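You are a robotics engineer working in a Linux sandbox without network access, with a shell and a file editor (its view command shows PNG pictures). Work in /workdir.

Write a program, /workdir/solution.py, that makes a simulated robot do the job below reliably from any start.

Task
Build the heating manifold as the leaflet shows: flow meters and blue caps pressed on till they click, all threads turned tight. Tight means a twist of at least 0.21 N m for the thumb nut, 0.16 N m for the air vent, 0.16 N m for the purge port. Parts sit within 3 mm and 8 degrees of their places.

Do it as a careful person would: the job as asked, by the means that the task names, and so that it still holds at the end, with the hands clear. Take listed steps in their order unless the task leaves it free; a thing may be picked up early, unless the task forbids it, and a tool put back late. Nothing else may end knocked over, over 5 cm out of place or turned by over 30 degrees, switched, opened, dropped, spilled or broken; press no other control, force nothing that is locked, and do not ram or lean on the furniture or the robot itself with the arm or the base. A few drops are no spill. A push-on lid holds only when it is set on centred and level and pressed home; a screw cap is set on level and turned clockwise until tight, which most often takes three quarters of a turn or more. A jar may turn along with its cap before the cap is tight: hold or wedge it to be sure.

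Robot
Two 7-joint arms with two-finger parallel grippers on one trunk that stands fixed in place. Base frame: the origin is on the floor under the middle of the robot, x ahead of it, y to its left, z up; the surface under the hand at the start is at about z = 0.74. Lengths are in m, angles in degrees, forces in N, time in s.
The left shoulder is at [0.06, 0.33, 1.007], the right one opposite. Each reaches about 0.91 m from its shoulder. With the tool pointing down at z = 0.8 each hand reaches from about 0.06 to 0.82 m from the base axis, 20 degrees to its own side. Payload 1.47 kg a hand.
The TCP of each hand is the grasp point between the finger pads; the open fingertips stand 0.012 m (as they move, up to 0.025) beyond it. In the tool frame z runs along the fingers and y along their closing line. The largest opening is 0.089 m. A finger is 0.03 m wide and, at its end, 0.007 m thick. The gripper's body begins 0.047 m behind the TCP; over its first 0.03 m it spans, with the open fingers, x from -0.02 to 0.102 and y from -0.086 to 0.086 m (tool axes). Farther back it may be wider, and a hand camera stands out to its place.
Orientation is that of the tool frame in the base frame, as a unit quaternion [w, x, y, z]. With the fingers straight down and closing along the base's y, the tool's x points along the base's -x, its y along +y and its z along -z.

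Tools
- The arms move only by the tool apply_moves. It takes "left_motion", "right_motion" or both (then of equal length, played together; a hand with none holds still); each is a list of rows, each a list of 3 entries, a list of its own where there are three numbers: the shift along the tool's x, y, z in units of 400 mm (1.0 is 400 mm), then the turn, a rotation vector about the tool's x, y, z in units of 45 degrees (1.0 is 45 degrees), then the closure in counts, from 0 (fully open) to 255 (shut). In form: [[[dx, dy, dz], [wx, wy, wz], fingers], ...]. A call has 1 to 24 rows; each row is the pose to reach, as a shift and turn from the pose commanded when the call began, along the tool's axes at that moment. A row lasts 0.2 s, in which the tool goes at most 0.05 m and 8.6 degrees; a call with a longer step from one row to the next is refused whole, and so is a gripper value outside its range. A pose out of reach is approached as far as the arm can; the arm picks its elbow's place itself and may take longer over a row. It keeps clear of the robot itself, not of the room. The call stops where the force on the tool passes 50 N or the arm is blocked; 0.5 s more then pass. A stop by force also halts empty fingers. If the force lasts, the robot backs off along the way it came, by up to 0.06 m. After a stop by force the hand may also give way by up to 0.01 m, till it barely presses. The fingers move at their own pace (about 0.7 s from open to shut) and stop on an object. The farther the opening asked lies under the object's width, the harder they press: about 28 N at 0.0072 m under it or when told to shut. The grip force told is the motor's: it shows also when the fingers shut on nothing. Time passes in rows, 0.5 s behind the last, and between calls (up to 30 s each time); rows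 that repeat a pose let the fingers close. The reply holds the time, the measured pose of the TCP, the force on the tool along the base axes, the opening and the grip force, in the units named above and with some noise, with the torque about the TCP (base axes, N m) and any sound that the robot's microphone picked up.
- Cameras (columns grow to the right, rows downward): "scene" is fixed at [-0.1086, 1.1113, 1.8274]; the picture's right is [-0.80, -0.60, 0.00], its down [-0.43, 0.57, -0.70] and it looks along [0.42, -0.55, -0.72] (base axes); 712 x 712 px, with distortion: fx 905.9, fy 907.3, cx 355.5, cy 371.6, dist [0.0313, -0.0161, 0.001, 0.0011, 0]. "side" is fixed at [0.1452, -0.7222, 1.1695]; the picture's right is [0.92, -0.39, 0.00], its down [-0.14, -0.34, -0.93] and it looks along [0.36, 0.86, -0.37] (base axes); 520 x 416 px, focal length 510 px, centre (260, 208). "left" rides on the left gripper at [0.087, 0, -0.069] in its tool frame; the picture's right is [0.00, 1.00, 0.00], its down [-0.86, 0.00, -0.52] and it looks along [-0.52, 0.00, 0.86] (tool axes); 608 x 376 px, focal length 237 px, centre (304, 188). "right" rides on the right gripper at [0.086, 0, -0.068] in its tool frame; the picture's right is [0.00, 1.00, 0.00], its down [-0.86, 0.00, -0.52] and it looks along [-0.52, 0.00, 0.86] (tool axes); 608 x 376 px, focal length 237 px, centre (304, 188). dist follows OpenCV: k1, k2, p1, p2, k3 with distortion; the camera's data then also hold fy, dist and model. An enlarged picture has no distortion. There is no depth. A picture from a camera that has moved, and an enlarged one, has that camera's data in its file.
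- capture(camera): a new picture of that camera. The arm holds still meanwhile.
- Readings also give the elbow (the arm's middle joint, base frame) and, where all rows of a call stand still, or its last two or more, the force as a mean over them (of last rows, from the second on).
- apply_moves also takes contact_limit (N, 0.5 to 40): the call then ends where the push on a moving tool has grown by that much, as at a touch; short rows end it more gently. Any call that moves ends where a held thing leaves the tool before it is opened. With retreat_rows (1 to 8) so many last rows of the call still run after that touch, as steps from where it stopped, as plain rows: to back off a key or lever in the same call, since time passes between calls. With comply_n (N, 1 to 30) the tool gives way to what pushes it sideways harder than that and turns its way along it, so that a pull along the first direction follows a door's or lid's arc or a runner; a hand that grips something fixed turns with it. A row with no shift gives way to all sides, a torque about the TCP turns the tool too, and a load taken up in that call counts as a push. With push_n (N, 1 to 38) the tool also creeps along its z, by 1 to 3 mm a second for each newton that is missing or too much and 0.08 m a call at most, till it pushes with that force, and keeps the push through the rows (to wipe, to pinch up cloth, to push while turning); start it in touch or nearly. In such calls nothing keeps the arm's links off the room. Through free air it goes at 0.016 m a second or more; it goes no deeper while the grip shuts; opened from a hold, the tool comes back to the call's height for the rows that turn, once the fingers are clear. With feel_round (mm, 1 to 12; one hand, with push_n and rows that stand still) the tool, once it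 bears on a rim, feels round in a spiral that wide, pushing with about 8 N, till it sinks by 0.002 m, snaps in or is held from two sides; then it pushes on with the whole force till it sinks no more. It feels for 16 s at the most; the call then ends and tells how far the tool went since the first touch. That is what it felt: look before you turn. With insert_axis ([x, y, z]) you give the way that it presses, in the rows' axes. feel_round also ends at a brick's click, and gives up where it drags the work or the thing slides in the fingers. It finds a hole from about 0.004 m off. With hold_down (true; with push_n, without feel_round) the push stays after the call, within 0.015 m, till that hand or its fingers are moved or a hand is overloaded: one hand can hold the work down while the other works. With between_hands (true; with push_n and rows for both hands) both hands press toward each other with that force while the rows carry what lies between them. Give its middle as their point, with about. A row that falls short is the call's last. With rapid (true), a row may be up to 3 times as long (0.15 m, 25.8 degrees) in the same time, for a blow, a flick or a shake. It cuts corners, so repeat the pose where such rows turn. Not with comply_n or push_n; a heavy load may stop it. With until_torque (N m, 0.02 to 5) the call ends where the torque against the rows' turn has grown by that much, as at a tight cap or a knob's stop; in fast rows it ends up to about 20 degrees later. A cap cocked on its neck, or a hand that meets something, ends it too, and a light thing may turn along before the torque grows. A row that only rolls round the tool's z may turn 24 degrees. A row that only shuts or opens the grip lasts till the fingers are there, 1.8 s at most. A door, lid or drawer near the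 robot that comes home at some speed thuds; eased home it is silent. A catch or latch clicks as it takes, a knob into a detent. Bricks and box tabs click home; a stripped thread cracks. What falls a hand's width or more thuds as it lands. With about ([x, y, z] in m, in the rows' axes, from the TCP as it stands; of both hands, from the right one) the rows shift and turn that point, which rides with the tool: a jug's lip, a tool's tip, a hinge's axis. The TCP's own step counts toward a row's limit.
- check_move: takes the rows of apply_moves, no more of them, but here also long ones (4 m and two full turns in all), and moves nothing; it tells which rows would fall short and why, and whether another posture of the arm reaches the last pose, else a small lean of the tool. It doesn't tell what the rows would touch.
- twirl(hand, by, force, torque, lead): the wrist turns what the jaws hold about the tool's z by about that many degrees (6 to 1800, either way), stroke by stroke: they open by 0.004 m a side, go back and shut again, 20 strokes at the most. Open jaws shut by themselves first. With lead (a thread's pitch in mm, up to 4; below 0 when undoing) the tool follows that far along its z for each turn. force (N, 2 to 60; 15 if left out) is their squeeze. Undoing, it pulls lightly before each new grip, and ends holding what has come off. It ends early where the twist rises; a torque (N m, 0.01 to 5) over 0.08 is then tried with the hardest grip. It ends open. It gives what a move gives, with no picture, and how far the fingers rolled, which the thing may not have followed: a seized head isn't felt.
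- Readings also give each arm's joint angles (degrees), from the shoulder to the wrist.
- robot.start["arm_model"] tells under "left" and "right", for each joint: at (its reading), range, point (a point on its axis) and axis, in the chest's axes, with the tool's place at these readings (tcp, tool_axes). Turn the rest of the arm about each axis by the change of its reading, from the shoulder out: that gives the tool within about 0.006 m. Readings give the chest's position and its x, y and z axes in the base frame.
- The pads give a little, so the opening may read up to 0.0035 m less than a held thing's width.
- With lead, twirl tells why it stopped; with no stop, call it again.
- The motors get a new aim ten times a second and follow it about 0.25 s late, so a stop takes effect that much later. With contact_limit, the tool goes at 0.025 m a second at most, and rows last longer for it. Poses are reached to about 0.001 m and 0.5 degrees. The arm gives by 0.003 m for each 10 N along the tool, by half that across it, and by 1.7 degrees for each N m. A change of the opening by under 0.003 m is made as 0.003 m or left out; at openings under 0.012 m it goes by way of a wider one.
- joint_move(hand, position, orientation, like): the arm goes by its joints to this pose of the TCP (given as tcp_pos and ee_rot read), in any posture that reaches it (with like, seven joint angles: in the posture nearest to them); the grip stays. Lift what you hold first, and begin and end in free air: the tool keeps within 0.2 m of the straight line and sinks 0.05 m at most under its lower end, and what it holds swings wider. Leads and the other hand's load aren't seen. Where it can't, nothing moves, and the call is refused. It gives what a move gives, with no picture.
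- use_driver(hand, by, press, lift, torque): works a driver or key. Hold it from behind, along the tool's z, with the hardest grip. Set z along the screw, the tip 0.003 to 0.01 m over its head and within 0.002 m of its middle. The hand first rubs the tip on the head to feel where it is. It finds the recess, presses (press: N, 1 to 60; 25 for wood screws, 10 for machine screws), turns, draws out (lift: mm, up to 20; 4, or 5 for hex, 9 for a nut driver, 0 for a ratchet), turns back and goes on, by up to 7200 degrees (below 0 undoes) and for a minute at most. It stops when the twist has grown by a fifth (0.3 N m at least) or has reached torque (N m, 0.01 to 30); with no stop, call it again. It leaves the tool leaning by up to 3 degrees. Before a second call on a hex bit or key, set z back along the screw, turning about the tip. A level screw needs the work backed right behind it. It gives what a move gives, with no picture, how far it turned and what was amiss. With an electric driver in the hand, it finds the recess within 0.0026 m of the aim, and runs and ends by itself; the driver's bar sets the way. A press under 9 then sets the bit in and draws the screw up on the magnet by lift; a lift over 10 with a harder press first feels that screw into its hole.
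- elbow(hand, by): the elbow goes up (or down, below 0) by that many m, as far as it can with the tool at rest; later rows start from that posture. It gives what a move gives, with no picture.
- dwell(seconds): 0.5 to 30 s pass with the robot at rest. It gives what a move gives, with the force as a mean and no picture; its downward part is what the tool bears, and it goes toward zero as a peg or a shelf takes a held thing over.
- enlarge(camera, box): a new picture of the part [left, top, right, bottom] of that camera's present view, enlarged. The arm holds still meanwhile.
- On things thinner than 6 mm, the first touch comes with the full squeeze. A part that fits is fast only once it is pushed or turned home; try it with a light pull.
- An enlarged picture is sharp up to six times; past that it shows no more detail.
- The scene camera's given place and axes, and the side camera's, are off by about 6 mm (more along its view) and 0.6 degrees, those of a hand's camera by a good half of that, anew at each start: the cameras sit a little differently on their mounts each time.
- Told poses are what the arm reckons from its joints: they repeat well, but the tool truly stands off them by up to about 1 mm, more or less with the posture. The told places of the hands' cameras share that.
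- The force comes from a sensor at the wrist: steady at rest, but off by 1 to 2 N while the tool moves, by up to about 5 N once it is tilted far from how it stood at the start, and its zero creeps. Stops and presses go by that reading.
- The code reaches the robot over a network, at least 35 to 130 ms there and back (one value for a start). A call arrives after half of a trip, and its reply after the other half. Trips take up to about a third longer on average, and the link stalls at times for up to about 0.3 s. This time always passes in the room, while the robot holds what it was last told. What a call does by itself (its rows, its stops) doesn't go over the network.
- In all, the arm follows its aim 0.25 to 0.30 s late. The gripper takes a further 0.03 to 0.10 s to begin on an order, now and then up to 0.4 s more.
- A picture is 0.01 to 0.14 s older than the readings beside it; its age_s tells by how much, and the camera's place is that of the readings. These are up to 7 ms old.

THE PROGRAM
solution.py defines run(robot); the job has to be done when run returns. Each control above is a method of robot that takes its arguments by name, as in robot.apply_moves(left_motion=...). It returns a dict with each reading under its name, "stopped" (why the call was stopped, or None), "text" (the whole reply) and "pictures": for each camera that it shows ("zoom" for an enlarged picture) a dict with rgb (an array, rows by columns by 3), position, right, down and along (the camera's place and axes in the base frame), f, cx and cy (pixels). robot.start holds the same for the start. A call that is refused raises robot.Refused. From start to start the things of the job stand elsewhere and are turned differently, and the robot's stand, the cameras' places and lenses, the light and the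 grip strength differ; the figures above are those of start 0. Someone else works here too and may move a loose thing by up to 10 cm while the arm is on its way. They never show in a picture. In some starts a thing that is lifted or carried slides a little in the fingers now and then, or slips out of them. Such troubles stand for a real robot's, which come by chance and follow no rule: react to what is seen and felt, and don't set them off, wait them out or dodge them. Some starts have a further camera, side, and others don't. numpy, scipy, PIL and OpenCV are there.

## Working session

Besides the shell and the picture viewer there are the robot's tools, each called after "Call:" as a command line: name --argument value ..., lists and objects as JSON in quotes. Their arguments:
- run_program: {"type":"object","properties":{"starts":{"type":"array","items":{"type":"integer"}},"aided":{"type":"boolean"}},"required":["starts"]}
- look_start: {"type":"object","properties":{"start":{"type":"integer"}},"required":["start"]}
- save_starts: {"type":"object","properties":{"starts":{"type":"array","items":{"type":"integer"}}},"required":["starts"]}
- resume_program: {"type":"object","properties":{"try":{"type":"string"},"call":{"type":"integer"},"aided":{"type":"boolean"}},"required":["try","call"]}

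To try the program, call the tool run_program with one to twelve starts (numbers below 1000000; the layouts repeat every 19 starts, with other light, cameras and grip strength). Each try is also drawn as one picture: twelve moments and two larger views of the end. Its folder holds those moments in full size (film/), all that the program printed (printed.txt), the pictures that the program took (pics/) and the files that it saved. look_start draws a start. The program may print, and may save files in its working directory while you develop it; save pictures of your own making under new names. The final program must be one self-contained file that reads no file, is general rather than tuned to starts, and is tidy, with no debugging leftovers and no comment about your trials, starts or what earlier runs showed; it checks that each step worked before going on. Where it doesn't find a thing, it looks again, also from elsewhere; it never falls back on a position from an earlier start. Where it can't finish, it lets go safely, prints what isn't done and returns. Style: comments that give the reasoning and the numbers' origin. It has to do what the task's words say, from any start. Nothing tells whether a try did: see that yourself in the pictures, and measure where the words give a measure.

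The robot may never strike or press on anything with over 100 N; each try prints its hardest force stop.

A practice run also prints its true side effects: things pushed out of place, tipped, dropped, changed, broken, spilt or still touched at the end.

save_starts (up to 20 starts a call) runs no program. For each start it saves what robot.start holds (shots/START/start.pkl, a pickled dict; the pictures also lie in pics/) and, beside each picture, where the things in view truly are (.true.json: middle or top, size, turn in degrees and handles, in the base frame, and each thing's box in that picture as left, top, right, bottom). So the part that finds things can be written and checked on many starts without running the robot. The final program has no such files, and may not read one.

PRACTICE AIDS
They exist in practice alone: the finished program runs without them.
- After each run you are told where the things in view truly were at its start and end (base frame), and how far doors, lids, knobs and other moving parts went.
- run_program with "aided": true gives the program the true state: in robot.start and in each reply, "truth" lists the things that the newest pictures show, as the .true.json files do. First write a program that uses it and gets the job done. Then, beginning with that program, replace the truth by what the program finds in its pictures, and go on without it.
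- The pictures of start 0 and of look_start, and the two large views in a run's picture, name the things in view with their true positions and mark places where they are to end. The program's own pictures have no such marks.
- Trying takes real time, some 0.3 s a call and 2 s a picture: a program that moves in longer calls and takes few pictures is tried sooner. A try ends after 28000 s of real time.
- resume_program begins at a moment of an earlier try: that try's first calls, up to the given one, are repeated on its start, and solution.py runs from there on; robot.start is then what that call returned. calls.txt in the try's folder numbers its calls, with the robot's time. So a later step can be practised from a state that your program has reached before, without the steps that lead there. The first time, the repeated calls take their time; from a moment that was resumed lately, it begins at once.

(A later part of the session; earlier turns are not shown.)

```bash
cd /workdir && cat src/d_hand.py src/e_plan.py
```

```text
# --------------------------------------------------------------------- hands

FULL_OPENING = 88.9
SHOULDERS = {'left': (60, 330, 267), 'right': (60, -330, 267)}
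PARKS = {'left': (280, 620, 300), 'right': (280, -420, 300)}        # where a hand waits while the other works


def skin(xs, ys, zs, spacing):
    """Points on a box's faces."""
    axes = [np.linspace(low, high, int(np.ceil((high - low) / spacing)) + 1) for low, high in (xs, ys, zs)]
    points = np.stack(np.meshgrid(*axes), -1).reshape(-1, 3)
    return points[((points == points.min(0)) | (points == points.max(0))).any(1)]


FINGER_SKIN = np.vstack([solid.corners for solid in FINGER.solids[:3]] + [
    skin((-11, 11), (0, 7), (-4, 0), 4), skin((-15.4, 15.4), (0, 7), (-40, -4), 4), skin((-7.4, 7.4), (7, 14), (-37, -12), 4),
    skin((-18, 18), (0, 24), (-52, -37), 6), skin((-18, 18), (0, 38), (-60, -52), 8), skin((-18, 18), (0, 48), (-85, -60), 10)])
# The gripper's body, a box on its back, the camera with its bracket, and the wrist: all 6 mm oversize.
PALM_SKIN = np.vstack([skin((-32, 32), (-58, 58), (-75, -41), 12), skin((-44, 44), (-58, 58), (-160, -75), 15),
                       skin((-63, -44), (-30, 30), (-124, -72), 12), skin((80, 116), (-22, 22), (-104, -57), 9),
                       skin((44, 100), (-12, 12), (-150, -85), 12), skin((-55, 55), (-55, 55), (-320, -160), 28)])


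@cache
def hand_skin(opening):
    """Points on the hand's surface, in the tool frame."""
    return np.vstack([carry(finger.pose, FINGER_SKIN) for finger in fingers(np.eye(4), opening)] + [PALM_SKIN])


class Hand:
    """One arm with its gripper and camera."""

    def __init__(self, robot, side):
        self.robot, self.side, self.reply = robot, side, robot.start
        self.sign = 1 if side == 'left' else -1
        self.shoulder, self.park = np.array(SHOULDERS[side]), tool_pose(PARKS[side], 180)
        self.asked = self.opening           # the opening that the rows ask for
        self.load, self.in_hand = None, None        # the thing held, and its pose in the tool frame
        self.spoilt = []                    # poses at which something went wrong
        self.heard = ''
        self.table_tint = None
        told = robot.start['pictures'][side]
        self.size, self.focal = np.array(np.shape(told['rgb'])[1::-1]), told['f']
        axes = Rotation.from_matrix(np.transpose([told['right'], told['down'], told['along']]))
        self.mount = inv(self.pose) @ pose(np.array(told['position']) * 1000 - TABLE, axes.as_matrix())

    def read(self, name):
        return np.array(self.reply[f'{self.side}_{name}'])

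    @property
    def pose(self):
        w, x, y, z = self.read('ee_rot')
        return pose(self.read('tcp_pos') * 1000 - TABLE, Rotation.from_quat([x, y, z, w]).as_matrix())

    @property
    def at(self):
        return self.pose[:3, 3]

    @property
    def opening(self):
        return float(self.read('opening')) * 1000

    def call(self, control, **arguments):
        """Works a control; returns why it stopped early, if it did."""
        try:
            self.reply = getattr(self.robot, control)(**arguments)
        except self.robot.Refused as refusal:
            raise Trouble(f'the {self.side} arm refused a move: {refusal}') from None
        self.heard += str(self.reply.get('heard') or '')
        if self.load:
            self.load.pose = self.pose @ self.in_hand
            if self.opening < 3:
                name, self.load = self.load.kind.name, None
                raise Trouble(f'the {name} slipped out of the {self.side} hand')
        return self.reply.get('stopped')

    def zoom(self, centre, times):
        """A new picture of the part round a pixel, enlarged."""
        half = self.size / 2 / times
        centre = np.clip(centre, half, self.size - half)
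        reply = self.robot.enlarge(camera=self.side, box=[int(edge) for edge in (*centre - half, *centre + half)])
        return View(reply['pictures']['zoom'], self)

    def close_up(self, points, most=3):
        """A new picture that just takes in these points."""
        local = carry(inv(self.pose @ self.mount), points)
        pixels = np.clip(local[:, :2] / np.maximum(local[:, 2:], 1) * self.focal + self.size / 2, 0, self.size)
        times = np.clip((self.size / (np.ptp(pixels, axis=0) + 40)).min(), 1.05, most)
        return self.zoom((pixels.min(0) + pixels.max(0)) / 2, times)

    def posture(self, tools):
        """How the arm stands at these poses with its elbow up: the shoulder's distance from the
        wrist (649 at most) and the angles of the last three joints.

        From the arm's model: upper arm 298, forearm 351 at 12.7 degrees to its own roll axis,
        then 76 across to the last axis and 247 along it to the TCP.
        """
        def unit(vectors):
            return vectors / (norm(vectors, axis=-1, keepdims=True) + 1e-9)

        along = tools[..., :3, 2]
        flange = tools[..., :3, 3] - 247 * along - self.shoulder
        across = unit(flange * (1, 1, 0))
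        for _ in range(4):
            wrist = flange - 76 * across
            stretch, outward = norm(wrist, axis=-1, keepdims=True), unit(wrist * (1, 1, 0))
            slope = (np.arcsin(wrist[..., 2:] / stretch) - np.radians(12.7)
                     - np.arccos(np.clip((351 ** 2 + stretch ** 2 - 298 ** 2) / (702 * stretch), -1, 1)))
            forearm = outward * np.cos(slope) + UP * np.sin(slope)
            across = unit(forearm - along * np.vecdot(forearm, along)[..., None])
        roll = np.arccos(np.clip(np.vecdot(unit(np.cross(forearm, along)), np.cross(UP, outward)), -1, 1))
        bend = np.arccos(np.clip(np.vecdot(forearm, along), -1, 1))
        wind = np.arctan2(np.vecdot(across, tools[..., :3, 1]), np.vecdot(across, tools[..., :3, 0]))
        return stretch[..., 0], *np.degrees([roll, bend, wind])

    def strain(self, tools):
        """How awkward these poses are: about 1 is noticeable, infinite is out of reach."""
        stretch, roll, bend, wind = self.posture(tools)
        lean = np.degrees(np.arccos(np.clip(-tools[..., 2, 2], -1, 1)))
        cost = sum(np.maximum(excess, 0) ** 2 for excess in (
            (stretch - 590) / 30, (190 - stretch) / 40, (roll - 60) / 30, (22 - bend) / 8, abs(wind) / 110, lean / 50))
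        for spoilt in self.spoilt:      # within 30 mm and 26 degrees
            gap = inv(spoilt) @ tools
            cost = cost + 4 * ((norm(gap[..., :3, 3], axis=-1) < 30) & (np.linalg.trace(gap[..., :3, :3]) > 2.8))
        sides = tools[..., 1, 3], tools[..., 1, 3] - 247 * tools[..., 1, 2]      # of the TCP and the wrist
        apart = np.min([self.sign * (y - PARKS['right' if self.sign > 0 else 'left'][1]) for y in sides], 0)
        return np.where((stretch < 644) & (abs(wind) < 155) & (lean < 62) & (apart > 250), cost, np.inf)

    def path(self, start, goal, bow=0):
        """Poses from start to goal in steps that a row may take (32 of 50 mm, 8.2 of 8.6 degrees).

        The hand turns the way round on which its last joint does not run out.
        In its middle the way is bent away from the shoulder by bow.
        """
        (lean0, yaw0), (lean1, yaw1) = lean_and_yaw(start), lean_and_yaw(goal)
        way, by = goal[:3, 3] - start[:3, 3], wrap(yaw1 - yaw0)
        about = wrap(heading(goal[:3, 3] - self.shoulder) - heading(start[:3, 3] - self.shoulder))
        if abs(by) > 10 or abs(about) > 10:
            wound = self.posture(start)[3]
            joint = self.sign * self.read('joint angles')[6]
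            by += 360 * round((self.posture(goal)[3] - joint - wrap(wound - joint) + about - by) / 360)
        outward = (start[:3, 3] + way / 2 - self.shoulder) * (1, 1, 0)
        count = int(max((norm(way) + np.pi * abs(bow)) / 32, (abs(by) + norm(lean1 - lean0)) / 8.2)) + 1
        return [shift(*(start[:3, 3] + way * part + outward / norm(outward) * bow * np.sin(np.pi * part)))
                @ turn(*(lean0 + (lean1 - lean0) * part)) @ tool_pose((0, 0, 0), yaw0 + by * part)
                for part in np.arange(1, count + 1) / count]

    def rows(self, start, poses):
        closure = 255 * (1 - self.asked / FULL_OPENING)
        steps = [inv(start) @ goal for goal in poses]
        return {f'{self.side}_motion': [[(step[:3, 3] / 400).tolist(), (rotation_vector(step) / 45).tolist(),
                                         float(np.clip(closure, 0, 255))] for step in steps]}

    def follow(self, poses, **options):
        """Runs through the poses and settles; returns why it stopped early, if it did.

        Rows count from the commanded pose, but are worked out from the measured one,
        so that each call also takes out the error that the last one left.
        """
        start, poses = self.pose, list(poses) + [poses[-1]]
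        while poses:
            now, poses = poses[:20], poses[20:]
            stopped = self.call('apply_moves', **self.rows(start, now), **options)
            if stopped:
                return stopped
            start = now[-1]
        return None

    def move(self, goal, **options):
        return self.follow(self.path(self.pose, goal), **options)

    def grip(self, opening):
        self.asked = float(np.clip(opening, 0, FULL_OPENING))
        self.follow([self.pose])

    def force(self):
        """The force on the tool at rest."""
        if f'{self.side}_mean force' not in self.reply:
            self.call('dwell', seconds=0.5)
        return self.read('mean force')

    def nudge(self, step, rolls=(), about=(0, 0, 0)):
        """Moves the commanded pose by a small step, rolls to and fro about an upright axis, and rests."""
        poses = [shift(*step + about) @ turn(z=roll) @ shift(*-np.array(about)) @ self.pose for roll in (*rolls, 0, 0, 0)]
        return self.call('apply_moves', **self.rows(self.pose, poses))

    def raise_elbow(self):
        """Brings the elbow back over the line from shoulder to hand; it drifts off as the arm works."""
        outward = np.cross(UP, self.at - self.shoulder)
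        if abs((self.read('elbow') * 1000 - TABLE - self.shoulder) @ outward) > 110 * norm(outward):
            self.call('elbow', hand=self.side, by=0.2)


# ------------------------------------------------------------------ planning

class Ground:
    """The heights of everything on the table, in cells of 2 mm, widened by several margins."""

    MARGINS = ((14, 0), (8, 0.4), (4, 1.5), (2, 5), (0, 20))    # each with the cost of having no more room than that
    CORNER, SHAPE = np.array([-200, -1000]), (750, 1150)

    def __init__(self, things):
        heights = np.zeros(self.SHAPE, np.float32)
        for thing in things + [Thing(MOUNT, shift(x, y)) for x, y, _ in SHOULDERS.values()]:
            points = thing.from_above(1.9)[0]
            np.maximum.at(heights, self.cells(points), points[:, 2])
        self.heights = {margin: cv2.dilate(heights, cv2.getStructuringElement(cv2.MORPH_ELLIPSE, (margin + 1,) * 2))
                        for margin, _ in self.MARGINS}

    def cells(self, points):
        return tuple(((points[:, :2] - self.CORNER) / 2).astype(int).clip(0, np.subtract(self.SHAPE, 1)).T)

    def over(self, points, margin=14):
        """How far the points could sink before one is beside or on something."""
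        return (points[:, 2] - self.heights[margin][self.cells(points)]).min()

    def room(self, point):
        """How far it is from a point to the nearest thing."""
        return 2 * norm(np.argwhere(self.heights[0] > 0) - np.ravel(self.cells(point[None])), axis=1).min()

    def squeeze(self, tool, opening, least=2):
        """The cost of coming straight down to a pose; infinite if the hand has less than the least room."""
        points = carry(tool, hand_skin(round(opening)))
        if self.over(points, least) < 0.5:
            return np.inf
        return next(cost for margin, cost in self.MARGINS if self.over(points, margin) >= 0.5)


class Hold(NamedTuple):
    """Where a kind is held, and how it may be let go."""
    tips: float             # upright: the fingertips' height in the thing's frame
    station: float          # lying, or long: the place along it
    topple: float = 1       # let go leaning by this much, it still falls upright: its shape tells


# Bars are held at their balance point, between two outlets.  Parts that lie are held so far
# from the foot that the fingers stay clear of what they are then stood on.
HOLDS = {SUPPLY: Hold(3, 5), RETURN: Hold(3, 5), STRAP: Hold(1.5, 0), NUT: Hold(4.5, 9, 62), RING: Hold(1.5, 6, 50),
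         CAP: Hold(8, 24, 20), INSERT: Hold(13.5, 22), METER: Hold(21.5, 41), VENT: Hold(30, 40), PURGE: Hold(34, 38)}
STEMS = {METER: 12, INSERT: 12, VENT: 10, PURGE: 10}        # their lengths


def lowest_tip(tool, opening):
    return carry(tool, hand_skin(round(opening))[:len(FINGER_SKIN)])[:, 2].min()


def pinch(thing, point, orientation, lowest, offset=0, width=None):
    """The tool pose with the pads' lowest part over a point and the fingers down to this height,
    and how wide the thing is between them there."""
    def place(width):
        tool = orientation @ shift(11 * np.sin(2 * np.arcsin(orientation[2, 0])) + offset, 0, 5 - fingertip(width))
        return shift(point[0], point[1], lowest - lowest_tip(tool, width)) @ tool

    if not width:
        width, seen_from = 0, inv(place(25))
        for solid in thing.kind.solids:
            core = carry(thing.pose, np.outer(np.linspace(*np.sort(solid.corners[:, 2])[[0, -1]], 12), UP))
            x, _, z = carry(seen_from, core).T
            if ((abs(x) < 16) & (abs(z - fingertip(25) + 20) < 21) & (core[:, 2] > lowest - 0.5)).any():
                width = max(width, 2 * norm(solid.corners[:, :2], axis=1).max())
    return place(width), width


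def grasps(thing, tight):
    """The ways to hold a thing as it rests: for each style, the width, a cost and tool poses.

    The poses of one style hold the thing alike, but for a turn about its axis.
    In a tight place the fingers may also take it off its middle.
    """
    kind, hold, foot = thing.kind, HOLDS[thing.kind], thing.corners[:, 2].min()
    offsets, styles = (0, -5, 5, -9, 9) if tight else (0,), {}
    if kind.long:
        for tilt, flip, offset in product((0, 15, 30, 45, -15, -30, -45), (0, 180), offsets):
            point = carry(thing.pose, (0, hold.station + offset * (4 if kind is STRAP else 1), hold.tips))
            orientation = tool_pose((0, 0, 0), heading(thing.pose[:3, 1]) + flip, tilt)
            tool, width = pinch(thing, point, orientation, point[2], width=20 if kind is STRAP else 32.4)
            styles[tilt, flip, offset] = width, abs(offset) / 3, [tool]
    elif not lies(thing.pose):
        upright = thing.axis[2] > 0
        point = carry(thing.pose, (0, 0, hold.tips if upright else hold.station + 8))
        centred = Thing(kind, shift(*-point[:2]) @ thing.pose)
        for tilt, offset in product((0, 15, 25, 35, 45, -15, -30, -45) + (() if upright else (58, -58)), offsets):
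            tool, width = pinch(centred, (0, 0), tool_pose((0, 0, 0), 0, tilt), max(point[2], foot + 1.2), offset)
            styles[tilt, upright, offset, 'stands'] = width, abs(offset) / 3, shift(*point[:2]) @ SPINS @ tool
    else:
        alongs = (0, -22, -34, 8) if tight else (0, 8, -22)
        for tilt, flip in product((0, 20, 35, 45, 55, -20, -35, -45, -55), (0, 180)):
            yaw, cost = heading(thing.axis) + flip, max(abs(tilt) - 45, 0) / 10
            for along in [along for along in alongs if 6 <= hold.station + along <= kind.high[2] - 5]:
                point = carry(thing.pose, (0, 0, hold.station + along))
                tool, width = pinch(thing, point, tool_pose((0, 0, 0), yaw, tilt), max(foot + 1.2, point[2] - 12))
                styles[tilt, flip, along] = width, cost + 2 * (tilt < 0) + 2 * bool(along), [tool]
            for offset in offsets if abs(tilt) < 50 else ():        # end to end, for where there is no room beside it
                tool, width = pinch(thing, thing.middle, tool_pose((0, 0, 0), yaw + 90, tilt), foot + 1.2, offset, kind.high[2])
                styles[tilt, flip, offset, 'ends'] = width, 3 + abs(offset) / 3, [tool]
    return {style: grasp for style, grasp in styles.items() if grasp[0] > 10}


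SPINS = np.array([turn(z=angle) for angle in range(0, 360, 15)])


def spins(kind):
    """The turns about its axis that leave a thing as good as it was."""
    return SPINS[:1] if kind in (SUPPLY, RETURN) else SPINS[::12] if kind.long else SPINS


class Reach(NamedTuple):
    cost: float
    tool: np.ndarray
    opening: float


class Move(NamedTuple):
    """One hand takes a thing and puts it at a stop: a pose, on a host or (None) on the table."""
    cost: float
    hand: Hand
    take: Reach
    give: Reach
    width: float
    host: Thing
    stop: np.ndarray


class Planner:
    """Finds the cheapest few moves that bring one thing somewhere.

    On the way a part can be stood in a wooden block, which gets a lying one upright, or be put
    down on the table, which turns it, brings it nearer or hands it to the other arm.
    A tight plan makes do with less room round the fingers.
    """

    def __init__(self, thing, hands, things, spots, tight=False):
        self.thing, self.kind, self.hands, self.spots, self.tight = thing, thing.kind, hands, spots, tight
        # A move is worth about a pose at the very end of the reach, and more once some have been made.
        self.each_move = 4 + 3 * thing.moves
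        others = [other for other in things if other is not thing]
        self.ground, self.holes = Ground(others), []
        self.known_takes, self.known_releases, self.known_gives, self.known_routes = {}, {}, {}, {}
        for block, y in product([other for other in others if other.kind is BLOCK and self.kind in STEMS], BLOCK_HOLES):
            seat = block.pose @ shift(0, y, BLOCK_TOP - STEMS[self.kind])
            if self.ground.over(seat[None, :3, 3] + UP * 20) > 0 and norm(seat[:2, 3] - thing.middle[:2]) > 10:
                self.holes.append((block, seat))

    def reach(self, hand, tools, width, costs=0, tight=False):
        """The best of these poses for a hand that opens a little wider than width, or None."""
        tools, best = np.reshape(tools, (-1, 4, 4)), Reach(np.inf, None, 0)
        strains = hand.strain(tools) + costs
        for index in np.argsort(strains):
            for spare, cost in ((14, 0), (7, 1), (4, 4))[:2 + tight]:
                if strains[index] + cost < best.cost:
                    cost += strains[index] + self.ground.squeeze(tools[index], width + spare, 0 if tight else 2)
                    best = min(best, Reach(cost, tools[index], width + spare), key=lambda reach: reach.cost)
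        return best if np.isfinite(best.cost) else None

    def takes(self, at):
        if at.tobytes() not in self.known_takes:
            tight = self.tight and at is self.thing.pose
            self.known_takes[at.tobytes()] = [
                (hand, style, width, cost, take) for style, (width, cost, tools) in grasps(Thing(self.kind, at), tight).items()
                for hand in self.hands if (take := self.reach(hand, tools, width, tight=tight))]
        return self.known_takes[at.tobytes()]

    def releases(self, style, grip, width, slope):
        """The ways to let go over the origin so that the thing comes to rest with its axis at this slope.

        The hand tilts by 60 degrees at most, and its fingers need room over the table, so
        the last bit of a turn and a fall of up to 12 mm may be left to the thing's weight.
        """
        if (style, slope) not in self.known_releases:
            found = self.known_releases[style, slope] = []
            for tilt in {style[0], *range(-60, 61, 15)}:
                tool = tool_pose((0, 0, 0), 0, tilt)
                held = Thing(self.kind, tool @ inv(grip))
                lean, foot = abs(angle_between(held.axis, UP) - slope), held.corners[:, 2].min()
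                fall = max(1.1 + foot - lowest_tip(tool, width), 0)
                if lean < (25 if 45 < slope < 135 else HOLDS[self.kind].topple) and fall < (12 if self.kind is not INSERT or slope else 1):
                    found.append((lean / 10 + fall / 3, shift(*-held.middle[:2], fall - foot) @ tool))
        return self.known_releases[style, slope]

    def give(self, hand, style, grip, width, host, stop):
        """The best pose at which a hand with this hold leaves the thing at a stop, or None."""
        key = hand, style, stop.tobytes()
        if key not in self.known_gives:
            tools, costs = stop @ spins(self.kind) @ grip, 0
            if not host and not self.kind.long:
                tools, costs, over = [], [], shift(*carry(stop, self.kind.middle)[:2])
                for cost, tool in self.releases(style, grip, width, round(angle_between(stop[:3, 2], UP))):
                    turns = [turn(z=heading(stop[:3, 2]) - heading((tool @ inv(grip))[:3, 2]))] if lies(stop) else SPINS
                    tools += list(over @ turns @ tool)
                    costs += [cost] * len(turns)
            self.known_gives[key] = self.reach(hand, tools, width, np.array(costs)) if len(tools) else None
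        return self.known_gives[key]

    def move(self, at, host, stop, straight=False):
        """The cheapest move from a pose to a stop, or None; straight is with the fingers along its axis."""
        moves = []
        for hand, style, width, cost, take in self.takes(at):
            grip = inv(at) @ take.tool
            if (not straight or grip[2, 2] < -0.98) and (give := self.give(hand, style, grip, width, host, stop)):
                moves.append(Move(cost + take.cost + give.cost + self.each_move, hand, take, give, width, host, stop))
        return min(moves, key=lambda move: move.cost, default=None)

    def stops(self, rest):
        """Free places on the table for the thing to rest in this way."""
        yaws = range(0, 360, 45) if lies(rest) or self.kind.long else [0]
        points = Thing(self.kind, rest).from_above(4)[0] * (1.3, 1.3, 0)
        places = [shift(*spot) @ turn(z=yaw) for spot in self.spots for yaw in yaws]
        free = [place for place in places if self.ground.over(carry(place, points)) >= 0]
        return [(None, place @ rest) for place in free[:120]]

    @cached_property
    def upright_stops(self):
        return self.holes + ([] if lies(self.kind.rests[0]) else self.stops(self.kind.rests[0]))

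    @cached_property
    def lying_stops(self):
        """Not for nuts and rings, which would roll away."""
        return [stop for rest in self.kind.rests if lies(rest) and self.kind not in (NUT, RING) for stop in self.stops(rest)]

    def route(self, at, host, seat, count):
        """The cheapest way to a seat in exactly count moves: its cost and its first move."""
        if (at.tobytes(), count) not in self.known_routes:
            options = [(np.inf, None)]
            if count == 1:
                options += [(move.cost, move) for move in [self.move(at, host, seat, straight=True)] if move]
            for stop in self.upright_stops if count == 2 else self.lying_stops if count == 3 else []:
                if move := self.move(at, *stop):
                    detour = (norm(stop[1][:2, 3] - at[:2, 3]) + norm(stop[1][:2, 3] - seat[:2, 3])) / 500
                    wobbly = 2 * (self.kind is INSERT and not stop[0])      # it stands on a thin stem
                    options.append((move.cost + detour + wobbly + self.route(stop[1], host, seat, count - 1)[0], move))
            self.known_routes[at.tobytes(), count] = min(options, key=lambda option: option[0])
        return self.known_routes[at.tobytes(), count]

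    def toward(self, host, seat):
        """The cost and the first move of the best way to a seat; the move is None if there is no way."""
        best = np.inf, None
        for count in (1, 2, 3):
            if best[0] > count * (self.each_move + 2):
                best = min(best, self.route(self.thing.pose, host, seat, count), key=lambda option: option[0])
        return best

    def aside(self):
        """A move that just gets the thing away from where it is to where there is room, or None."""
        as_it_is = min(self.kind.rests, key=lambda rest: abs(rest[2, 2] - self.thing.axis[2]))
        moves = [move for stop in self.stops(as_it_is) if norm(stop[1][:2, 3] - self.thing.middle[:2]) > 80
                 and (move := self.move(self.thing.pose, *stop))]
        return min(moves, key=lambda move: move.cost - min(self.ground.room(move.stop[:3, 3]), 100) / 20, default=None)
```

```bash
cd /workdir && cat src/f_bench.py; cat dev/trace.py; cat build.py
```

```text
# ------------------------------------------------------- knowing the table

# Where each hand looks from, so that the pictures overlap and cover all that the arms can reach.
LOOKOUTS = {'left': ((330, 250), (520, 250), (520, 560), (330, 560)),
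            'right': ((330, -280), (520, -280), (520, -20), (330, -20))}


# Each further look over the table is taken from places that are off these by so much.
DETOURS = ((0, 0), (-30, 70), (30, -70), (40, 90), (-50, -90))


def lookout(x, y):
    """A pose from which the camera sees about 500 by 350 mm round a spot, steeply from above."""
    return tool_pose((x, y, 300), 180, np.interp(x, (330, 520), (20, 37)))


class Bench:
    """What is known of the things on the table, and how the hands get about over them."""

    def __init__(self, robot):
        self.hands = [Hand(robot, side) for side in ('left', 'right')]
        self.things, self.area, self.spots = [], None, []
        self.doubted = []           # things that were not where they were thought to be
        self.detours = cycle(DETOURS)

    def all(self, kind):
        return [thing for thing in self.things if thing.kind is kind]

    def group(self, host):
        """A thing with all that has been put in or on it."""
        return [host] + [rider for thing in self.things if thing.host is host for rider in self.group(thing)]

    def apart_from(self, things):
        return [thing for thing in self.things if thing not in things]

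    def look_over(self, hand, detour):
        """Takes a picture from each of a hand's lookouts, and yields it while the hand is still there."""
        for spot in LOOKOUTS[hand.side]:
            self.travel(hand, lookout(*np.add(spot, detour)), FULL_OPENING)
            hand.grip(FULL_OPENING)
            yield hand.zoom((304, 141), 4 / 3)      # leaves out the gripper's body

    def survey(self):
        """Learns how the cameras sit and see, and finds the table and the things on it."""
        first, views = [View(hand.robot.start['pictures'][hand.side], hand) for hand in self.hands], []
        detour = next(self.detours)
        for hand in self.hands:
            own, close = [], []
            for view, opening in zip(self.look_over(hand, detour), (60, 30, 45, 10)):
                own.append(view)
                hand.grip(opening)
                close.append(hand.zoom((304, 242 + opening / 3), 304 / (80 + 0.8 * opening)))
            calibrate(hand, close)
            hand.table_tint = table_tint([view.image for view in own])
            views += own
        self.area = find_table(views)
        self.note('survey', None, first + views)
        find(LARGE, views + first, self.things, self.area)
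        find(KINDS, views, self.things, self.area)
        self.note('found', None, [], len(self.things), min(thing.dbg for thing in self.things))
        for _ in range(2):
            if any(lacking(kind, self.things) for kind in KINDS):
                self.review()
        # The table's edges are not known well, but between the parts there surely is table.
        walls = ConvexHull([thing.middle[:2] for thing in self.things if thing.kind is not LEAFLET]).equations
        spots = plan(self.area, 50).reshape(-1, 2)
        self.spots = sorted(spots[(spots @ walls[:, :2].T + walls[:, 2]).max(1) < 0], key=lambda spot: norm(spot - (420, 150)))

    def review(self):
        """Looks over the table again, from other places, and brings what is known up to date."""
        detour = next(self.detours)
        views = [view for hand in self.hands for view in self.look_over(hand, detour)]
        self.note('review', None, views)
        hosts = [thing for thing in self.things if not thing.host and len(self.group(thing)) > 1]
        for group in map(self.group, hosts):
            whole = as_one(group)
            for found in find([whole.kind], views, self.apart_from(group), self.area, [whole]):
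                motion = found.pose @ inv(whole.pose)
                self.note('group', group[0], [], found.dbg, found.middle - whole.middle)
                if abs(found.corners - whole.corners).max() > 3:        # else close looks knew it better
                    for thing in group:
                        thing.pose = motion @ thing.pose
        former = [thing for thing in self.things if not thing.host and thing not in hosts and thing.kind is not LEAFLET
                  and sureness(copy(thing), views, self.apart_from([thing]), 2) < 0.35]
        self.note('gone', None, [], *[(t.kind.name, t.middle) for t in former])
        self.things, former = self.apart_from(former), former + self.doubted
        for thing in find(LARGE, views, self.things, self.area, former) + find(KINDS, views, self.things, self.area, former):
            self.note('found', thing, [], thing.middle, angle_between(thing.axis, UP), thing.dbg)
            if not thing.kind.long and not self.examine(thing):
                thing.doubts += 1
                self.things.remove(thing)
                former.append(thing)
        # What shows nowhere else is taken to be where it was, till three close looks have failed.
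        self.doubted = []
        for thing in sorted(former, key=lambda thing: thing.doubts):
            if (thing.doubts < 3 and lacking(thing.kind, self.things)
                    and (thing.host or not any(overlap(thing, other) for other in self.things))):
                self.things.append(thing)
                self.note('restored', thing, [], thing.middle, thing.doubts)
            elif thing.doubts and not thing.host:
                self.doubted.append(thing)

    def examine(self, thing):
        """Looks closely from two sides at a thing that may have tumbled; returns whether it is there."""
        others, views, spot = self.apart_from([thing]), [], thing.middle
        tools = np.array([shift(*spot) @ tool_pose((0, 0, 0), yaw, tilt) @ shift(z=-120)
                          for yaw in range(0, 360, 30) for tilt in (-30, 0, 20)])
        sights = carry(inv(shift(*spot)), (tools @ self.hands[0].mount)[:, :3, 3])
        sights /= norm(sights, axis=1, keepdims=True)
        # Best is a clear view from 35 degrees off the vertical, and then one from across that.
        costs = 20 * np.isfinite(cast(spot + UP, sights, others)[0]) + 8 * abs(sights[:, 2] - 0.82)
        for _ in range(2):
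            options = [(costs + np.minimum(hand.strain(tools), 50), hand) for hand in self.hands]
            totals, hand = min(options, key=lambda option: option[0].min() - 2 * (bool(views) and option[1] is views[0].hand))
            self.travel(hand, tools[totals.argmin()], FULL_OPENING)
            hand.grip(FULL_OPENING)
            views.append(hand.close_up(spot + skin((-35, 35), (-35, 35), (-5, 5), 70)))
            costs = costs + 15 * np.maximum(sights @ sights[totals.argmin()] - 0.65, 0)
        sure, best = identify(thing, views, others)
        if sure > 0.25:
            thing.pose, thing.perched = best.pose, best.perched
        self.note('examine', thing, views, thing.middle, *DBG)
        return sure > 0.25

    def doubt(self, thing):
        """Takes a thing off the map, till the next review."""
        thing.doubts += 1
        self.things, self.doubted = self.apart_from([thing]), self.doubted + [thing]

    def travel(self, hand, goal, opening=None):
        """Goes up, across and down to the goal, or to as low over it as is well clear of everything.

        There is room to go to the given opening there.  The other arm gets out of the way first.
        """
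        for other in self.hands:
            if other is not hand and norm(other.at - other.park[:3, 3]) > 30:
                self.cross(other, other.park)
        self.cross(hand, goal, opening)

    def cross(self, hand, goal, opening=None):
        ground, start = Ground(self.apart_from([hand.load])), hand.pose
        body = np.vstack([hand_skin(round(hand.opening)), hand_skin(round(opening or hand.opening))])
        if hand.load:
            body = np.vstack([body, carry(hand.in_hand, hand.load.kind.corners)])

        def floor(tool):
            """The least height of the TCP.  A load is carried low, so that it has not far to fall."""
            points = carry(tool, body)
            return tool[2, 3] - min(ground.over(points) - 20, points[:, 2].min() - (30 if hand.load else 60))

        def at_height(tool, height):
            return shift(z=height - tool[2, 3]) @ tool

        routes = []
        for bow in (0, -70, 70, -140, 140):
            poses = [start] + hand.path(start, goal, bow)
            between = [pose((a[:3, 3] + b[:3, 3]) / 2, a[:3, :3]) for a, b in zip(poses, poses[1:])] + [goal]
            floors = np.maximum([floor(tool) for tool in poses], [floor(tool) for tool in between])
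            # The arm follows a row late and cuts corners, so it climbs a row early, by 35 mm a row.
            rows = abs(np.subtract.outer(*[np.arange(len(poses))] * 2))
            heights = np.maximum((floors - 35 * np.maximum(rows - 1, 0)).max(1), 0 if hand.load else min(start[2, 3], goal[2, 3]))
            poses = list(map(at_height, poses, heights))
            routes.append((np.minimum(hand.strain(np.array(poses)), 20).max() + heights.mean() / 25 + abs(bow) / 200, poses))
        poses = min(routes, key=lambda route: route[0])[1]
        goal = at_height(goal, max(goal[2, 3], floor(goal)))
        stopped = hand.follow(hand.path(start, poses[0]) + poses + poses[-1:] + hand.path(poses[-1], goal))
        hand.raise_elbow()
        if stopped:
            raise Trouble(f'the {hand.side} hand was stopped on its way: {stopped}')

    def refit(self, host, views, play=1):
        """Fits a thing with its riders anew; the told height of the hand is only good to 1 mm."""
        group = self.group(host)
        return fit(group, views, self.apart_from(group), (play, play, 0.5, 0.05, 0.05, play / 2),
                   [scale for scale in (4, 2, 1, 0.5) if scale <= 2 * play])


# ---- development trace
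import pickle, traceback, time as _time
np.set_printoptions(precision=1, suppress=True, linewidth=220)
_N=[0,0]; _T=[None]; _OUT=open('out.txt','a',buffering=1)
def _fmt(a): return '%.2f'%a if isinstance(a,(float,np.floating)) else '('+' '.join(map(_fmt,a))+')' if isinstance(a,tuple) else str(a)
def say(*a): _OUT.write('%d '%_N[0]+' '.join(map(_fmt,a))+'\n')
def _state(b): return dict(things=[(t.kind.name,t.pose,t.perched,b.things.index(t.host) if t.host in b.things else None) for t in b.things],area=b.area,spots=b.spots,hands=[(h.mount,h.table_tint,h.asked) for h in b.hands])
def _note(self,tag,thing,views,*a):
    names=[]
    for v in views:
        _N[1]+=1; names.append('n%03d'%_N[1])
        pickle.dump(dict(truth=_T[0],jpg=v.raw,f=v.focal,cx=v.centre[0]+.5,cy=v.centre[1]+.5,tool=v.tool,opening=v.opening,side=v.hand.side,tag=tag,index=self.things.index(thing) if thing in self.things else None,**_state(self)),open(names[-1]+'.pkl','wb'))
    if views and thing and _T[0]:
        ts=[t for t in (_T[0]['things'] if isinstance(_T[0],dict) else _T[0]) if t['name']==thing.kind.name]
        mid=thing.middle if thing.kind not in(SUPPLY,RETURN) else carry(thing.pose,(-7.5 if thing.kind is SUPPLY else 7.5,10,6))
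        es=sorted([(norm(e:=np.array(t['centre'])*1000-TABLE-mid),i,e) for i,t in enumerate(ts)],key=lambda a:a[:2])
        if es and es[0][0]<25: t=ts[es[0][1]]; a+=('TRUE',views[0].tool[:3,:3].T@es[0][2],'tilt %.0f/%.0f'%(t['tilt'],angle_between(thing.axis,UP)))
    say(tag,thing.kind.name.split()[-1] if thing else '',*(names[:1]+names[-1:] if len(names)>2 else names),*a)
Bench.note=_note
_vi=View.__init__
def _view_init(self,picture,hand): _vi(self,picture,hand); self.raw=cv2.imencode('.png',np.asarray(picture['rgb']))[1]
View.__init__=_view_init
class _Robot:
    def __init__(s,r): s.r=r; s.start=r.start; s.Refused=r.Refused
    def __getattr__(s,name):
        def call(**k):
            _N[0]+=1; r=getattr(s.r,name)(**k)
            if r.get('stopped') and not k.get('contact_limit') and name!='twirl': say('  stopped',name,r['stopped'][:150])
            if r.get('truth') and name in('enlarge','capture'): _T[:]=[r['truth']]
            if r.get('heard'): say('  heard',r['heard'])
            return r
        return call
_cross=Bench.cross
def _cross2(self,hand,goal,opening=None):
    _cross(self,hand,goal,opening); e=norm((hand.at-goal[:3,3])[:2]); a=norm(rotation_vector(hand.pose@inv(goal)))
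    if e>3 or a>2: say('  SHORT',hand.side,goal[:3,3],e,a,hand.read('joint angles'))
Bench.cross=_cross2
_run=run
def run(robot):
    try: _run(_Robot(robot))
    except Exception: say(traceback.format_exc()[-700:])
    say('end, cpu',_time.process_time())
import sys,glob
s=''.join(open(f).read() for f in sorted(glob.glob('src/*.py')))
open('lib.py','w').write(s)
for f in sys.argv[1:]:
    if f!='lib': s+=open('dev/%s.py'%f).read()
if 'lib' not in sys.argv: open('solution.py','w').write(s)
```

```bash
cd /workdir && cat src/g_work.py
```

```text
# ---------------------------------------------------------------- handling

# How far over its seat a part first meets its host, and how far over it the part rests unforced.
ENTRIES = {SUPPLY: (17, 0), RETURN: (17, 0), STRAP: (26, 0), NUT: (16, 7.5), METER: (12, 1), RING: (38, 0),
           INSERT: (12, 10.5), CAP: (26, 2.2), PURGE: (10, 7), VENT: (10, 7)}
# Where to try next if it lands beside its hole: the camera is least sure along the tool's x.
SEARCH = ((0, 0), (-1.5, 0), (1.5, 0), (-3, 0), (3, 0), (0, 1.5), (0, -1.5))


def lined_up(tool, in_hand, stop, kind):
    """The tool pose nearest to this one that has the held thing at a stop."""
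    held = tool @ in_hand
    if kind.long:
        goal = min((stop @ spin for spin in spins(kind)), key=lambda goal: norm(rotation_vector(goal @ inv(held))))
    else:
        goal = pose(stop[:3, 3], (turn(*swing(held[:3, 2], stop[:3, 2])) @ held)[:3, :3])
    return goal @ inv(in_hand)


class Errand:
    """One planned move of one thing, carried out."""

    def __init__(self, bench, thing, move):
        self.bench, self.thing, self.kind, self.move = bench, thing, thing.kind, move
        self.hand, self.host = move.hand, move.host
        self.grip = inv(thing.pose) @ move.take.tool
        # On the table the thing is let go as the planned hold has it, which may be leaning.
        self.seat = inv(self.host.pose) @ move.stop if self.host else move.give.tool @ inv(self.grip)
        self.entry, self.rest = ((0, 0) if not self.host else (STEMS[self.kind], 0) if self.host.kind is BLOCK
                                 else ENTRIES[self.kind])
        self.way_back = None        # the errand to where it came from, once it is in the hand
        self.free_force = None

    def note(self, tag, *more):
        self.bench.note(tag, self.thing, *more)

    @property
    def others(self):
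        return self.bench.apart_from([self.thing])

    @property
    def stop(self):
        return self.host.pose @ self.seat if self.host else self.seat

    @property
    def height(self):
        """Of the thing over its stop."""
        return self.thing.pose[2, 3] - self.stop[2, 3]

    def aim(self, height, offset=(0, 0)):
        """The tool pose that has the thing so high over its stop."""
        sideways = self.move.give.tool[:3, 1]
        return (shift(*(offset[0] * np.cross(UP, sideways) + offset[1] * sideways + height * UP))
                @ lined_up(self.move.give.tool, self.hand.in_hand, self.stop, self.kind))

    def trouble(self, what):
        return Trouble(f'the {self.kind.name} {what}')

    def missing(self, what):
        self.bench.doubt(self.thing)
        return self.trouble(what)

    def take(self):
        """Looks at the thing from just over it, where the fingers are about to go, and grips it."""
        hand, thing, take, planned = self.hand, self.thing, self.move.take, self.thing.pose
        self.bench.travel(hand, shift(z=80) @ take.tool, take.opening)
        hand.asked = take.opening
        hand.move(shift(z=45) @ take.tool)
        view = hand.close_up(thing.corners)
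        sure = sureness(thing, [view], self.others, 4)
        self.note('look', [view], sure, agreement(thing, [view], self.others), thing.middle - carry(planned, thing.kind.middle))
        if sure < 0.25 - 0.07 * thing.doubts:
            thing.pose = planned
            raise self.missing('is not where it was')
        if self.kind.long or lies(thing.pose):
            tool = thing.pose @ inv(planned) @ take.tool
        else:
            tool = shift(*(thing.pose - planned)[:3, 3]) @ take.tool
        if norm(tool[:3, 3] - take.tool[:3, 3]) > 4 and np.isinf(Ground(self.others).squeeze(tool, take.opening, 0)):
            raise self.trouble('is too near to something for this grasp')
        hand.move(shift(z=35) @ tool)
        hand.move(tool, contact_limit=8)
        error = inv(hand.pose) @ tool
        if norm(error[:3, 3]) > 3:
            raise self.trouble('could not be reached')
        hand.grip(0)
        if not -6 < hand.opening - self.move.width < 4:
            raise self.missing(f'is not between the fingers, which shut to {hand.opening:.0f} mm')
        hand.load, hand.in_hand = thing, shift(error[0, 3], 0, error[2, 3]) @ inv(tool) @ thing.pose
        there = take._replace(tool=tool)
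        self.way_back = Errand(self.bench, thing, self.move._replace(take=there, give=there, host=thing.host, stop=thing.pose))
        thing.host, thing.perched, thing.doubts = None, False, 0

    def lift(self, by):
        """Pulls gently, so as not to lift what the thing may be stuck in; a bar itself weighs 6 N."""
        if self.hand.move(shift(z=by) @ self.hand.pose, contact_limit=14 if self.kind in (SUPPLY, RETURN) else 8):
            raise self.trouble('does not come free')

    def has_slid(self, view):
        """Works out from a picture whether the thing has slid in the fingers, and how it sits now.

        One picture does not tell a shift along its line of sight, but a thing slides the way
        that its weight pulls: down, or what was down when it was taken.  Short of that the
        grasp tells its place better than the picture does.
        """
        hand, thing, fits = self.hand, self.thing, []
        earlier = -hand.pose[:3, :3] @ self.move.take.tool[2, :3]
        for way, by in product([-UP] + [earlier] * int(earlier[2] > -0.8), (0, 3, 6, 9)):
            guess = Thing(self.kind, shift(*way * by) @ thing.pose)
            frame = shift(*hand.at) @ turn(*swing(UP, way))
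            support = fit([guess], [view], self.others, (0.15, 0.15, 2, 0.2, 0.2, 0.2), (2, 1, 0.5), frame)
            by = (guess.middle - thing.middle) @ way
            score = support * agreement(guess, [view], self.others)[0] * (1 - 0.015 * abs(by) - 0.1 * (by < -2))
            fits.append((score, support, by, way))
        _, support, by, way = max(fits, key=lambda entry: entry[0])
        self.note('hold', [view], support, by, way[2], *['%.1f:%.2f' % (entry[2], entry[0]) for entry in fits])
        if support < 0.45:
            raise self.trouble('sits badly in the fingers')
        if by > 1.8:
            thing.pose = shift(*way * by) @ thing.pose
            hand.in_hand = inv(hand.pose) @ thing.pose
        return by > 1.8

    def line_up(self):
        """One picture shows the thing in the fingers and its place just under it."""
        hand = self.hand
        for _ in range(4):
            hand.move(self.aim(self.entry + 8), contact_limit=8)
            view = hand.close_up(np.vstack([self.thing.corners, carry(self.stop, self.kind.corners)]), 2.2)
            was = self.stop
            if not self.has_slid(view):
                support = self.bench.refit(self.host, [view]) if self.host else 1
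                self.note('line', [], support, (inv(hand.pose) @ (self.stop - was))[:3, 3])
                if support < 0.45:
                    raise Trouble(f'the {self.host.kind.name} is not where it was')
                if norm((self.stop - was)[:3, 3]) < 2.5:
                    return
        raise self.trouble('does not keep still over its place')

    def bear_down(self, done, most, step, twist=0, patience=2):
        """Steps straight down till done(), with a push of about most at the hardest; returns whether done.

        Side forces, from a chamfer or from the arm's own give, are taken back by 0.3 mm for each N.
        A twist under load lets the part slide, since friction then acts round it and not along it.
        """
        lowest, stuck, log = np.inf, 0, []
        while not done():
            push = self.hand.force() - self.free_force
            log.append('%.1f/%.1f' % (self.height, push[2]))
            sideways = np.clip(0.3 * push * (1, 1, 0), -1, 1)
            if push[2] < most - step:
                stopped = self.hand.nudge(sideways - step * UP)
            else:
                stuck, lowest = (0, self.height) if self.height < lowest - 0.4 else (stuck + 1, lowest)
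                stopped = stuck >= patience or self.hand.nudge(
                    sideways, twist * np.array([0.5, 1, 1, 0.5, 0, -0.5, -1, -1, -0.5]), self.thing.middle)
            if stopped or self.height < -4 or len(log) > 40:
                break
        self.note('bear', [], *log, '|', self.height, self.hand.pose[:3, :3].T @ (self.thing.pose - self.stop)[:3, 3], self.hand.pose[:3, :3].T @ (self.hand.force() - self.free_force), self.hand.heard)
        return done()

    def sink(self):
        """Lets the thing down with a light push: feeling its way at each edge, and quickly in between."""
        level = self.entry - 5
        while True:
            level = max(level, self.rest + 0.5)
            self.bear_down(lambda: self.height < level, 4, 1.5, 8 * bool(self.host and not self.kind.long))
            if level == self.rest + 0.5 or self.height > level + 1.2:
                return
            self.hand.move(shift(z=self.rest - 1 - self.height) @ self.hand.pose, contact_limit=5)
            if self.height < self.rest + 1.5:
                return
            level = min(level - 1.5, self.height - 3)

    def lower(self):
        """Brings the thing over its stop and lowers it till it rests there."""
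        hand = self.hand
        self.bench.travel(hand, self.aim(self.entry + 20))
        for offset in SEARCH:
            self.line_up()
            hand.move(self.aim(self.entry + 4, offset))
            self.free_force = hand.force()
            self.sink()
            self.note('down', [], self.height, hand.force() - self.free_force, hand.opening)
            if self.height < self.rest + 2.5 or not self.host:
                return
            self.lift(self.entry + 6 - self.height)
        raise self.trouble('does not go in')

    def regrip(self):
        """Takes the resting thing anew if it has slid, so that pushes and turns go along its axis."""
        hand = self.hand
        point = carry(self.thing.pose, (0, 0, HOLDS[self.kind].tips))
        tool = pinch(self.thing, point, pose(rotation=hand.pose[:3, :3]), point[2], width=self.move.width)[0]
        if norm(tool[:3, 3] - hand.at) > 2:
            self.note('regrip', [], tool[:3, 3] - hand.at)
            hand.load = None
            hand.grip(self.move.give.opening)
            hand.move(tool, contact_limit=8)
            hand.grip(0)
            hand.load, hand.in_hand = self.thing, inv(hand.pose) @ self.thing.pose

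    def click(self):
        self.hand.heard = ''
        return self.bear_down(lambda: bool(self.hand.heard), 40, 2.5, patience=1)

    def wring(self):
        self.bear_down(lambda: self.height < -1, 10, 2.5, 16)
        return self.height < 1

    def screw(self):
        hand, start, seated = self.hand, self.hand.at[2], self.hand.at[2] - self.height
        torque, lead = (0.32, 1.25) if self.kind is NUT else (0.25, 1.0)
        hand.load, rolled = None, 0
        for _ in range(5):
            stopped = hand.call('twirl', hand=hand.side, by=900, force=15, torque=torque, lead=lead)
            hand.asked, rolled = hand.opening, rolled + hand.reply['fingers rolled']
            self.note('twirl', [], hand.at[2] - seated, rolled, stopped)
            if stopped:
                return 'torque asked for' in stopped
            hand.move(shift(z=max(start - lead * rolled / 360, seated) - hand.at[2]) @ hand.pose)
        return False

    def let_go(self):
        hand, thing = self.hand, self.thing
        hand.load, self.way_back = None, None
        thing.pose = lined_up(hand.pose, hand.in_hand, self.stop, self.kind) @ hand.in_hand if self.host else self.move.stop
        thing.host = self.host
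        thing.perched = not self.host and thing.corners[:, 2].min() > 2
        hand.grip(max(self.move.give.opening, hand.opening + 4))
        hand.move(shift(z=50) @ hand.pose)

    def inspect(self):
        """Looks at the thing that has just been put down; returns whether it is as low as it should be."""
        thing = self.thing
        view = self.hand.close_up(thing.corners, 2.2)
        if not self.host:       # it may have rolled, and one that was turned over may have fallen either way
            turned = abs(self.grip[2, :3] @ self.move.take.tool[2, :3] - self.move.stop[2, 2]) > 0.5
            sure = sureness(thing, [view], self.others, 6)
            self.note('rests', [view], sure, turned, thing.middle - carry(self.stop, self.kind.middle))
            if (turned or sure < 0.45) and not self.bench.examine(thing):
                raise self.missing('has not stayed where it was put')
            return True
        host_support = self.bench.refit(self.host, [view])
        play, fits = 1.5 if self.kind.long else 0.4, []
        for height in (0, 3, 6, 9):
            guess = Thing(self.kind, shift(z=height) @ thing.pose)
            support = fit([guess], [view], self.others, (play, play, 0.6, 0.2, 0.2, 1 if self.kind.long else 20), (1, 0.5))
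            fits.append((support * agreement(guess, [view], self.others)[0], support, guess.pose - thing.pose))
        self.note('inspect', [view], host_support, *['%.1f:%.2f/%.2f' % (c[2, 3], a, b) for a, b, c in fits], fits[0][2][:2, 3])
        score, support, change = max(fits, key=lambda entry: entry[0])
        if support < 0.55:
            raise self.missing('does not show in its place')
        if change[2, 3] > 2.8 and score > 1.15 * fits[0][0]:
            thing.pose = thing.pose + change
            return False
        if self.kind.long:
            thing.pose = shift(z=-fits[0][2][2, 3]) @ (thing.pose + fits[0][2])
        return True

    def run(self, finish=None):
        """Does the move; returns whether the thing then is home at its stop."""
        try:
            in_place = finish and self.thing.host is self.host      # left half done by an earlier errand
            self.take()
            if in_place:
                self.free_force = self.hand.force()
            else:
                self.lift(30)
                self.lower()
            if finish:
                self.way_back = None
                self.regrip()
            home = finish(self) if finish else True
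            self.let_go()
            return self.inspect() and home
        except Trouble:
            self.back_out()
            raise

    def back_out(self):
        """Gets the hand free and clear after a trouble.  What it still holds goes back to where it was."""
        hand, thing = self.hand, self.thing
        hand.spoilt.append((self.move.give if self.way_back else self.move.take).tool)
        if hand.load and self.way_back:
            with suppress(Trouble):
                self.lift(max(self.entry + 10 - self.height, 5))
                self.way_back.lower()
                self.way_back.let_go()
        if hand.load:
            with suppress(Trouble):
                hand.move(shift(z=-thing.corners[:, 2].min()) @ hand.pose, contact_limit=4)
        if hand.load or hand.opening < 3 and thing in self.bench.things:
            # It is loose somewhere.  If it shows nowhere else, it may have gone into its place.
            thing.pose, thing.host = shift(z=self.rest) @ self.stop, self.host
            self.bench.doubt(thing)
        hand.load = None
        hand.grip(max(hand.opening + 6, self.move.width + 7))
        hand.move(shift(z=max(200 - hand.at[2], 20)) @ hand.pose)


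# ------------------------------------------------------------------- the job

class Step(NamedTuple):
    kind: Kind
    host: Kind
    seat: np.ndarray        # in the host's frame
    finish: object = None


STUDS = (STUD_OUT, -STUD_OUT)
STEPS = [Step(SUPPLY, PLATE, shift(-BAR_SIDEWAYS, 0, BAR_HEIGHT)), Step(RETURN, PLATE, shift(BAR_SIDEWAYS, 0, BAR_HEIGHT)),
         *(Step(STRAP, PLATE, shift(0, y, 48) @ turn(z=90)) for y in STUDS),
         *(Step(NUT, PLATE, shift(0, y, 58), Errand.screw) for y in STUDS),
         *(Step(METER, SUPPLY, shift(0, y, 18), Errand.click) for y in PORTS[:3]),
         *(Step(RING, SUPPLY, shift(0, y, 38)) for y in PORTS[:3]),
         *(Step(INSERT, RETURN, shift(0, y, 18), Errand.wring) for y in PORTS[:3]),
         *(Step(CAP, RETURN, shift(0, y, 20), Errand.click) for y in PORTS[:3]),
         Step(PURGE, RETURN, shift(0, PORTS[3], 20), Errand.screw), Step(VENT, SUPPLY, shift(0, PORTS[3], 20), Errand.screw)]


class Fitter(Bench):
    """Works through the leaflet's steps."""

    def open_steps(self):
        return [step for step in STEPS if not any(thing.step is step for thing in self.things)]

    def planner(self, thing, tight=False, without=None):
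        return Planner(thing, self.hands, self.apart_from([without]), self.spots, tight)

    def choose(self, step, host):
        """The thing to move next for a step, and how."""
        seat = host.pose @ step.seat
        loose = [thing for thing in self.all(step.kind) if not thing.step]
        if not loose:
            raise Trouble(f'no {step.kind.name} is in sight')
        loose = [thing for thing in loose if thing.host is host] or loose
        movable = [thing for thing in self.things if thing.kind in HOLDS and not thing.step]
        covers = {thing: [other for other in movable if lies_on(other, thing)] for thing in loose}
        for tight in (False, True):
            plans = [(*self.planner(thing, tight).toward(host, seat), thing) for thing in loose if not covers[thing]]
            _, move, thing = min(plans, key=lambda plan: plan[0], default=(np.inf, None, None))
            if move:
                return thing, move
            # None can be got there as it lies.  What is on it or in its way goes aside, or it does itself.
            for thing in loose:
                beside = (other for other in neighbours(thing, movable, 40)
                          if self.planner(thing, tight, other).takes(thing.pose))
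                for other in covers[thing] or chain([thing], beside):
                    if move := self.planner(other, tight).aside():
                        return other, move
        raise Trouble(f'there is no way to get at the {step.kind.name}')

    def advance(self, step):
        """Makes one move toward a step."""
        if not self.all(step.host):
            raise Trouble(f'the {step.host.name} is not in sight')
        host = self.all(step.host)[0]
        thing, move = self.choose(step, host)
        self.note('plan', thing, [], move.hand.side, thing.middle, move.cost, move.host and move.host.kind.name, move.stop[:2, 3],
                  [round(np.degrees(np.arcsin(reach.tool[2, 0]))) for reach in (move.take, move.give)], move.width)
        if move.host is not host:
            Errand(self, thing, move).run()
            thing.moves += 1
        elif Errand(self, thing, move).run(step.finish):
            thing.step = step
        else:
            self.note('NOT HOME', thing, [])

    def build(self):
        """Goes on till all steps are done, or one has taken twelve moves or looks without success."""
        efforts = Counter()
        while steps := self.open_steps():
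            efforts[id(steps[0])] += 1
            if efforts[id(steps[0])] > 12:
                return
            try:
                self.advance(steps[0])
            except Trouble as trouble:
                self.note('TROUBLE', None, [], trouble)
                print(f'Looking again: {trouble}.')
                with suppress(Trouble):
                    self.review()


def run(robot):
    fitter = Fitter(robot)
    try:
        fitter.survey()
        fitter.build()
        for hand in fitter.hands:
            fitter.cross(hand, hand.park)
    except Trouble as trouble:
        print(f'Stopped: {trouble}.')
    left = fitter.open_steps()
    print('Not fitted: ' + ', '.join(step.kind.name for step in left) if left else 'The manifold is built.')
```

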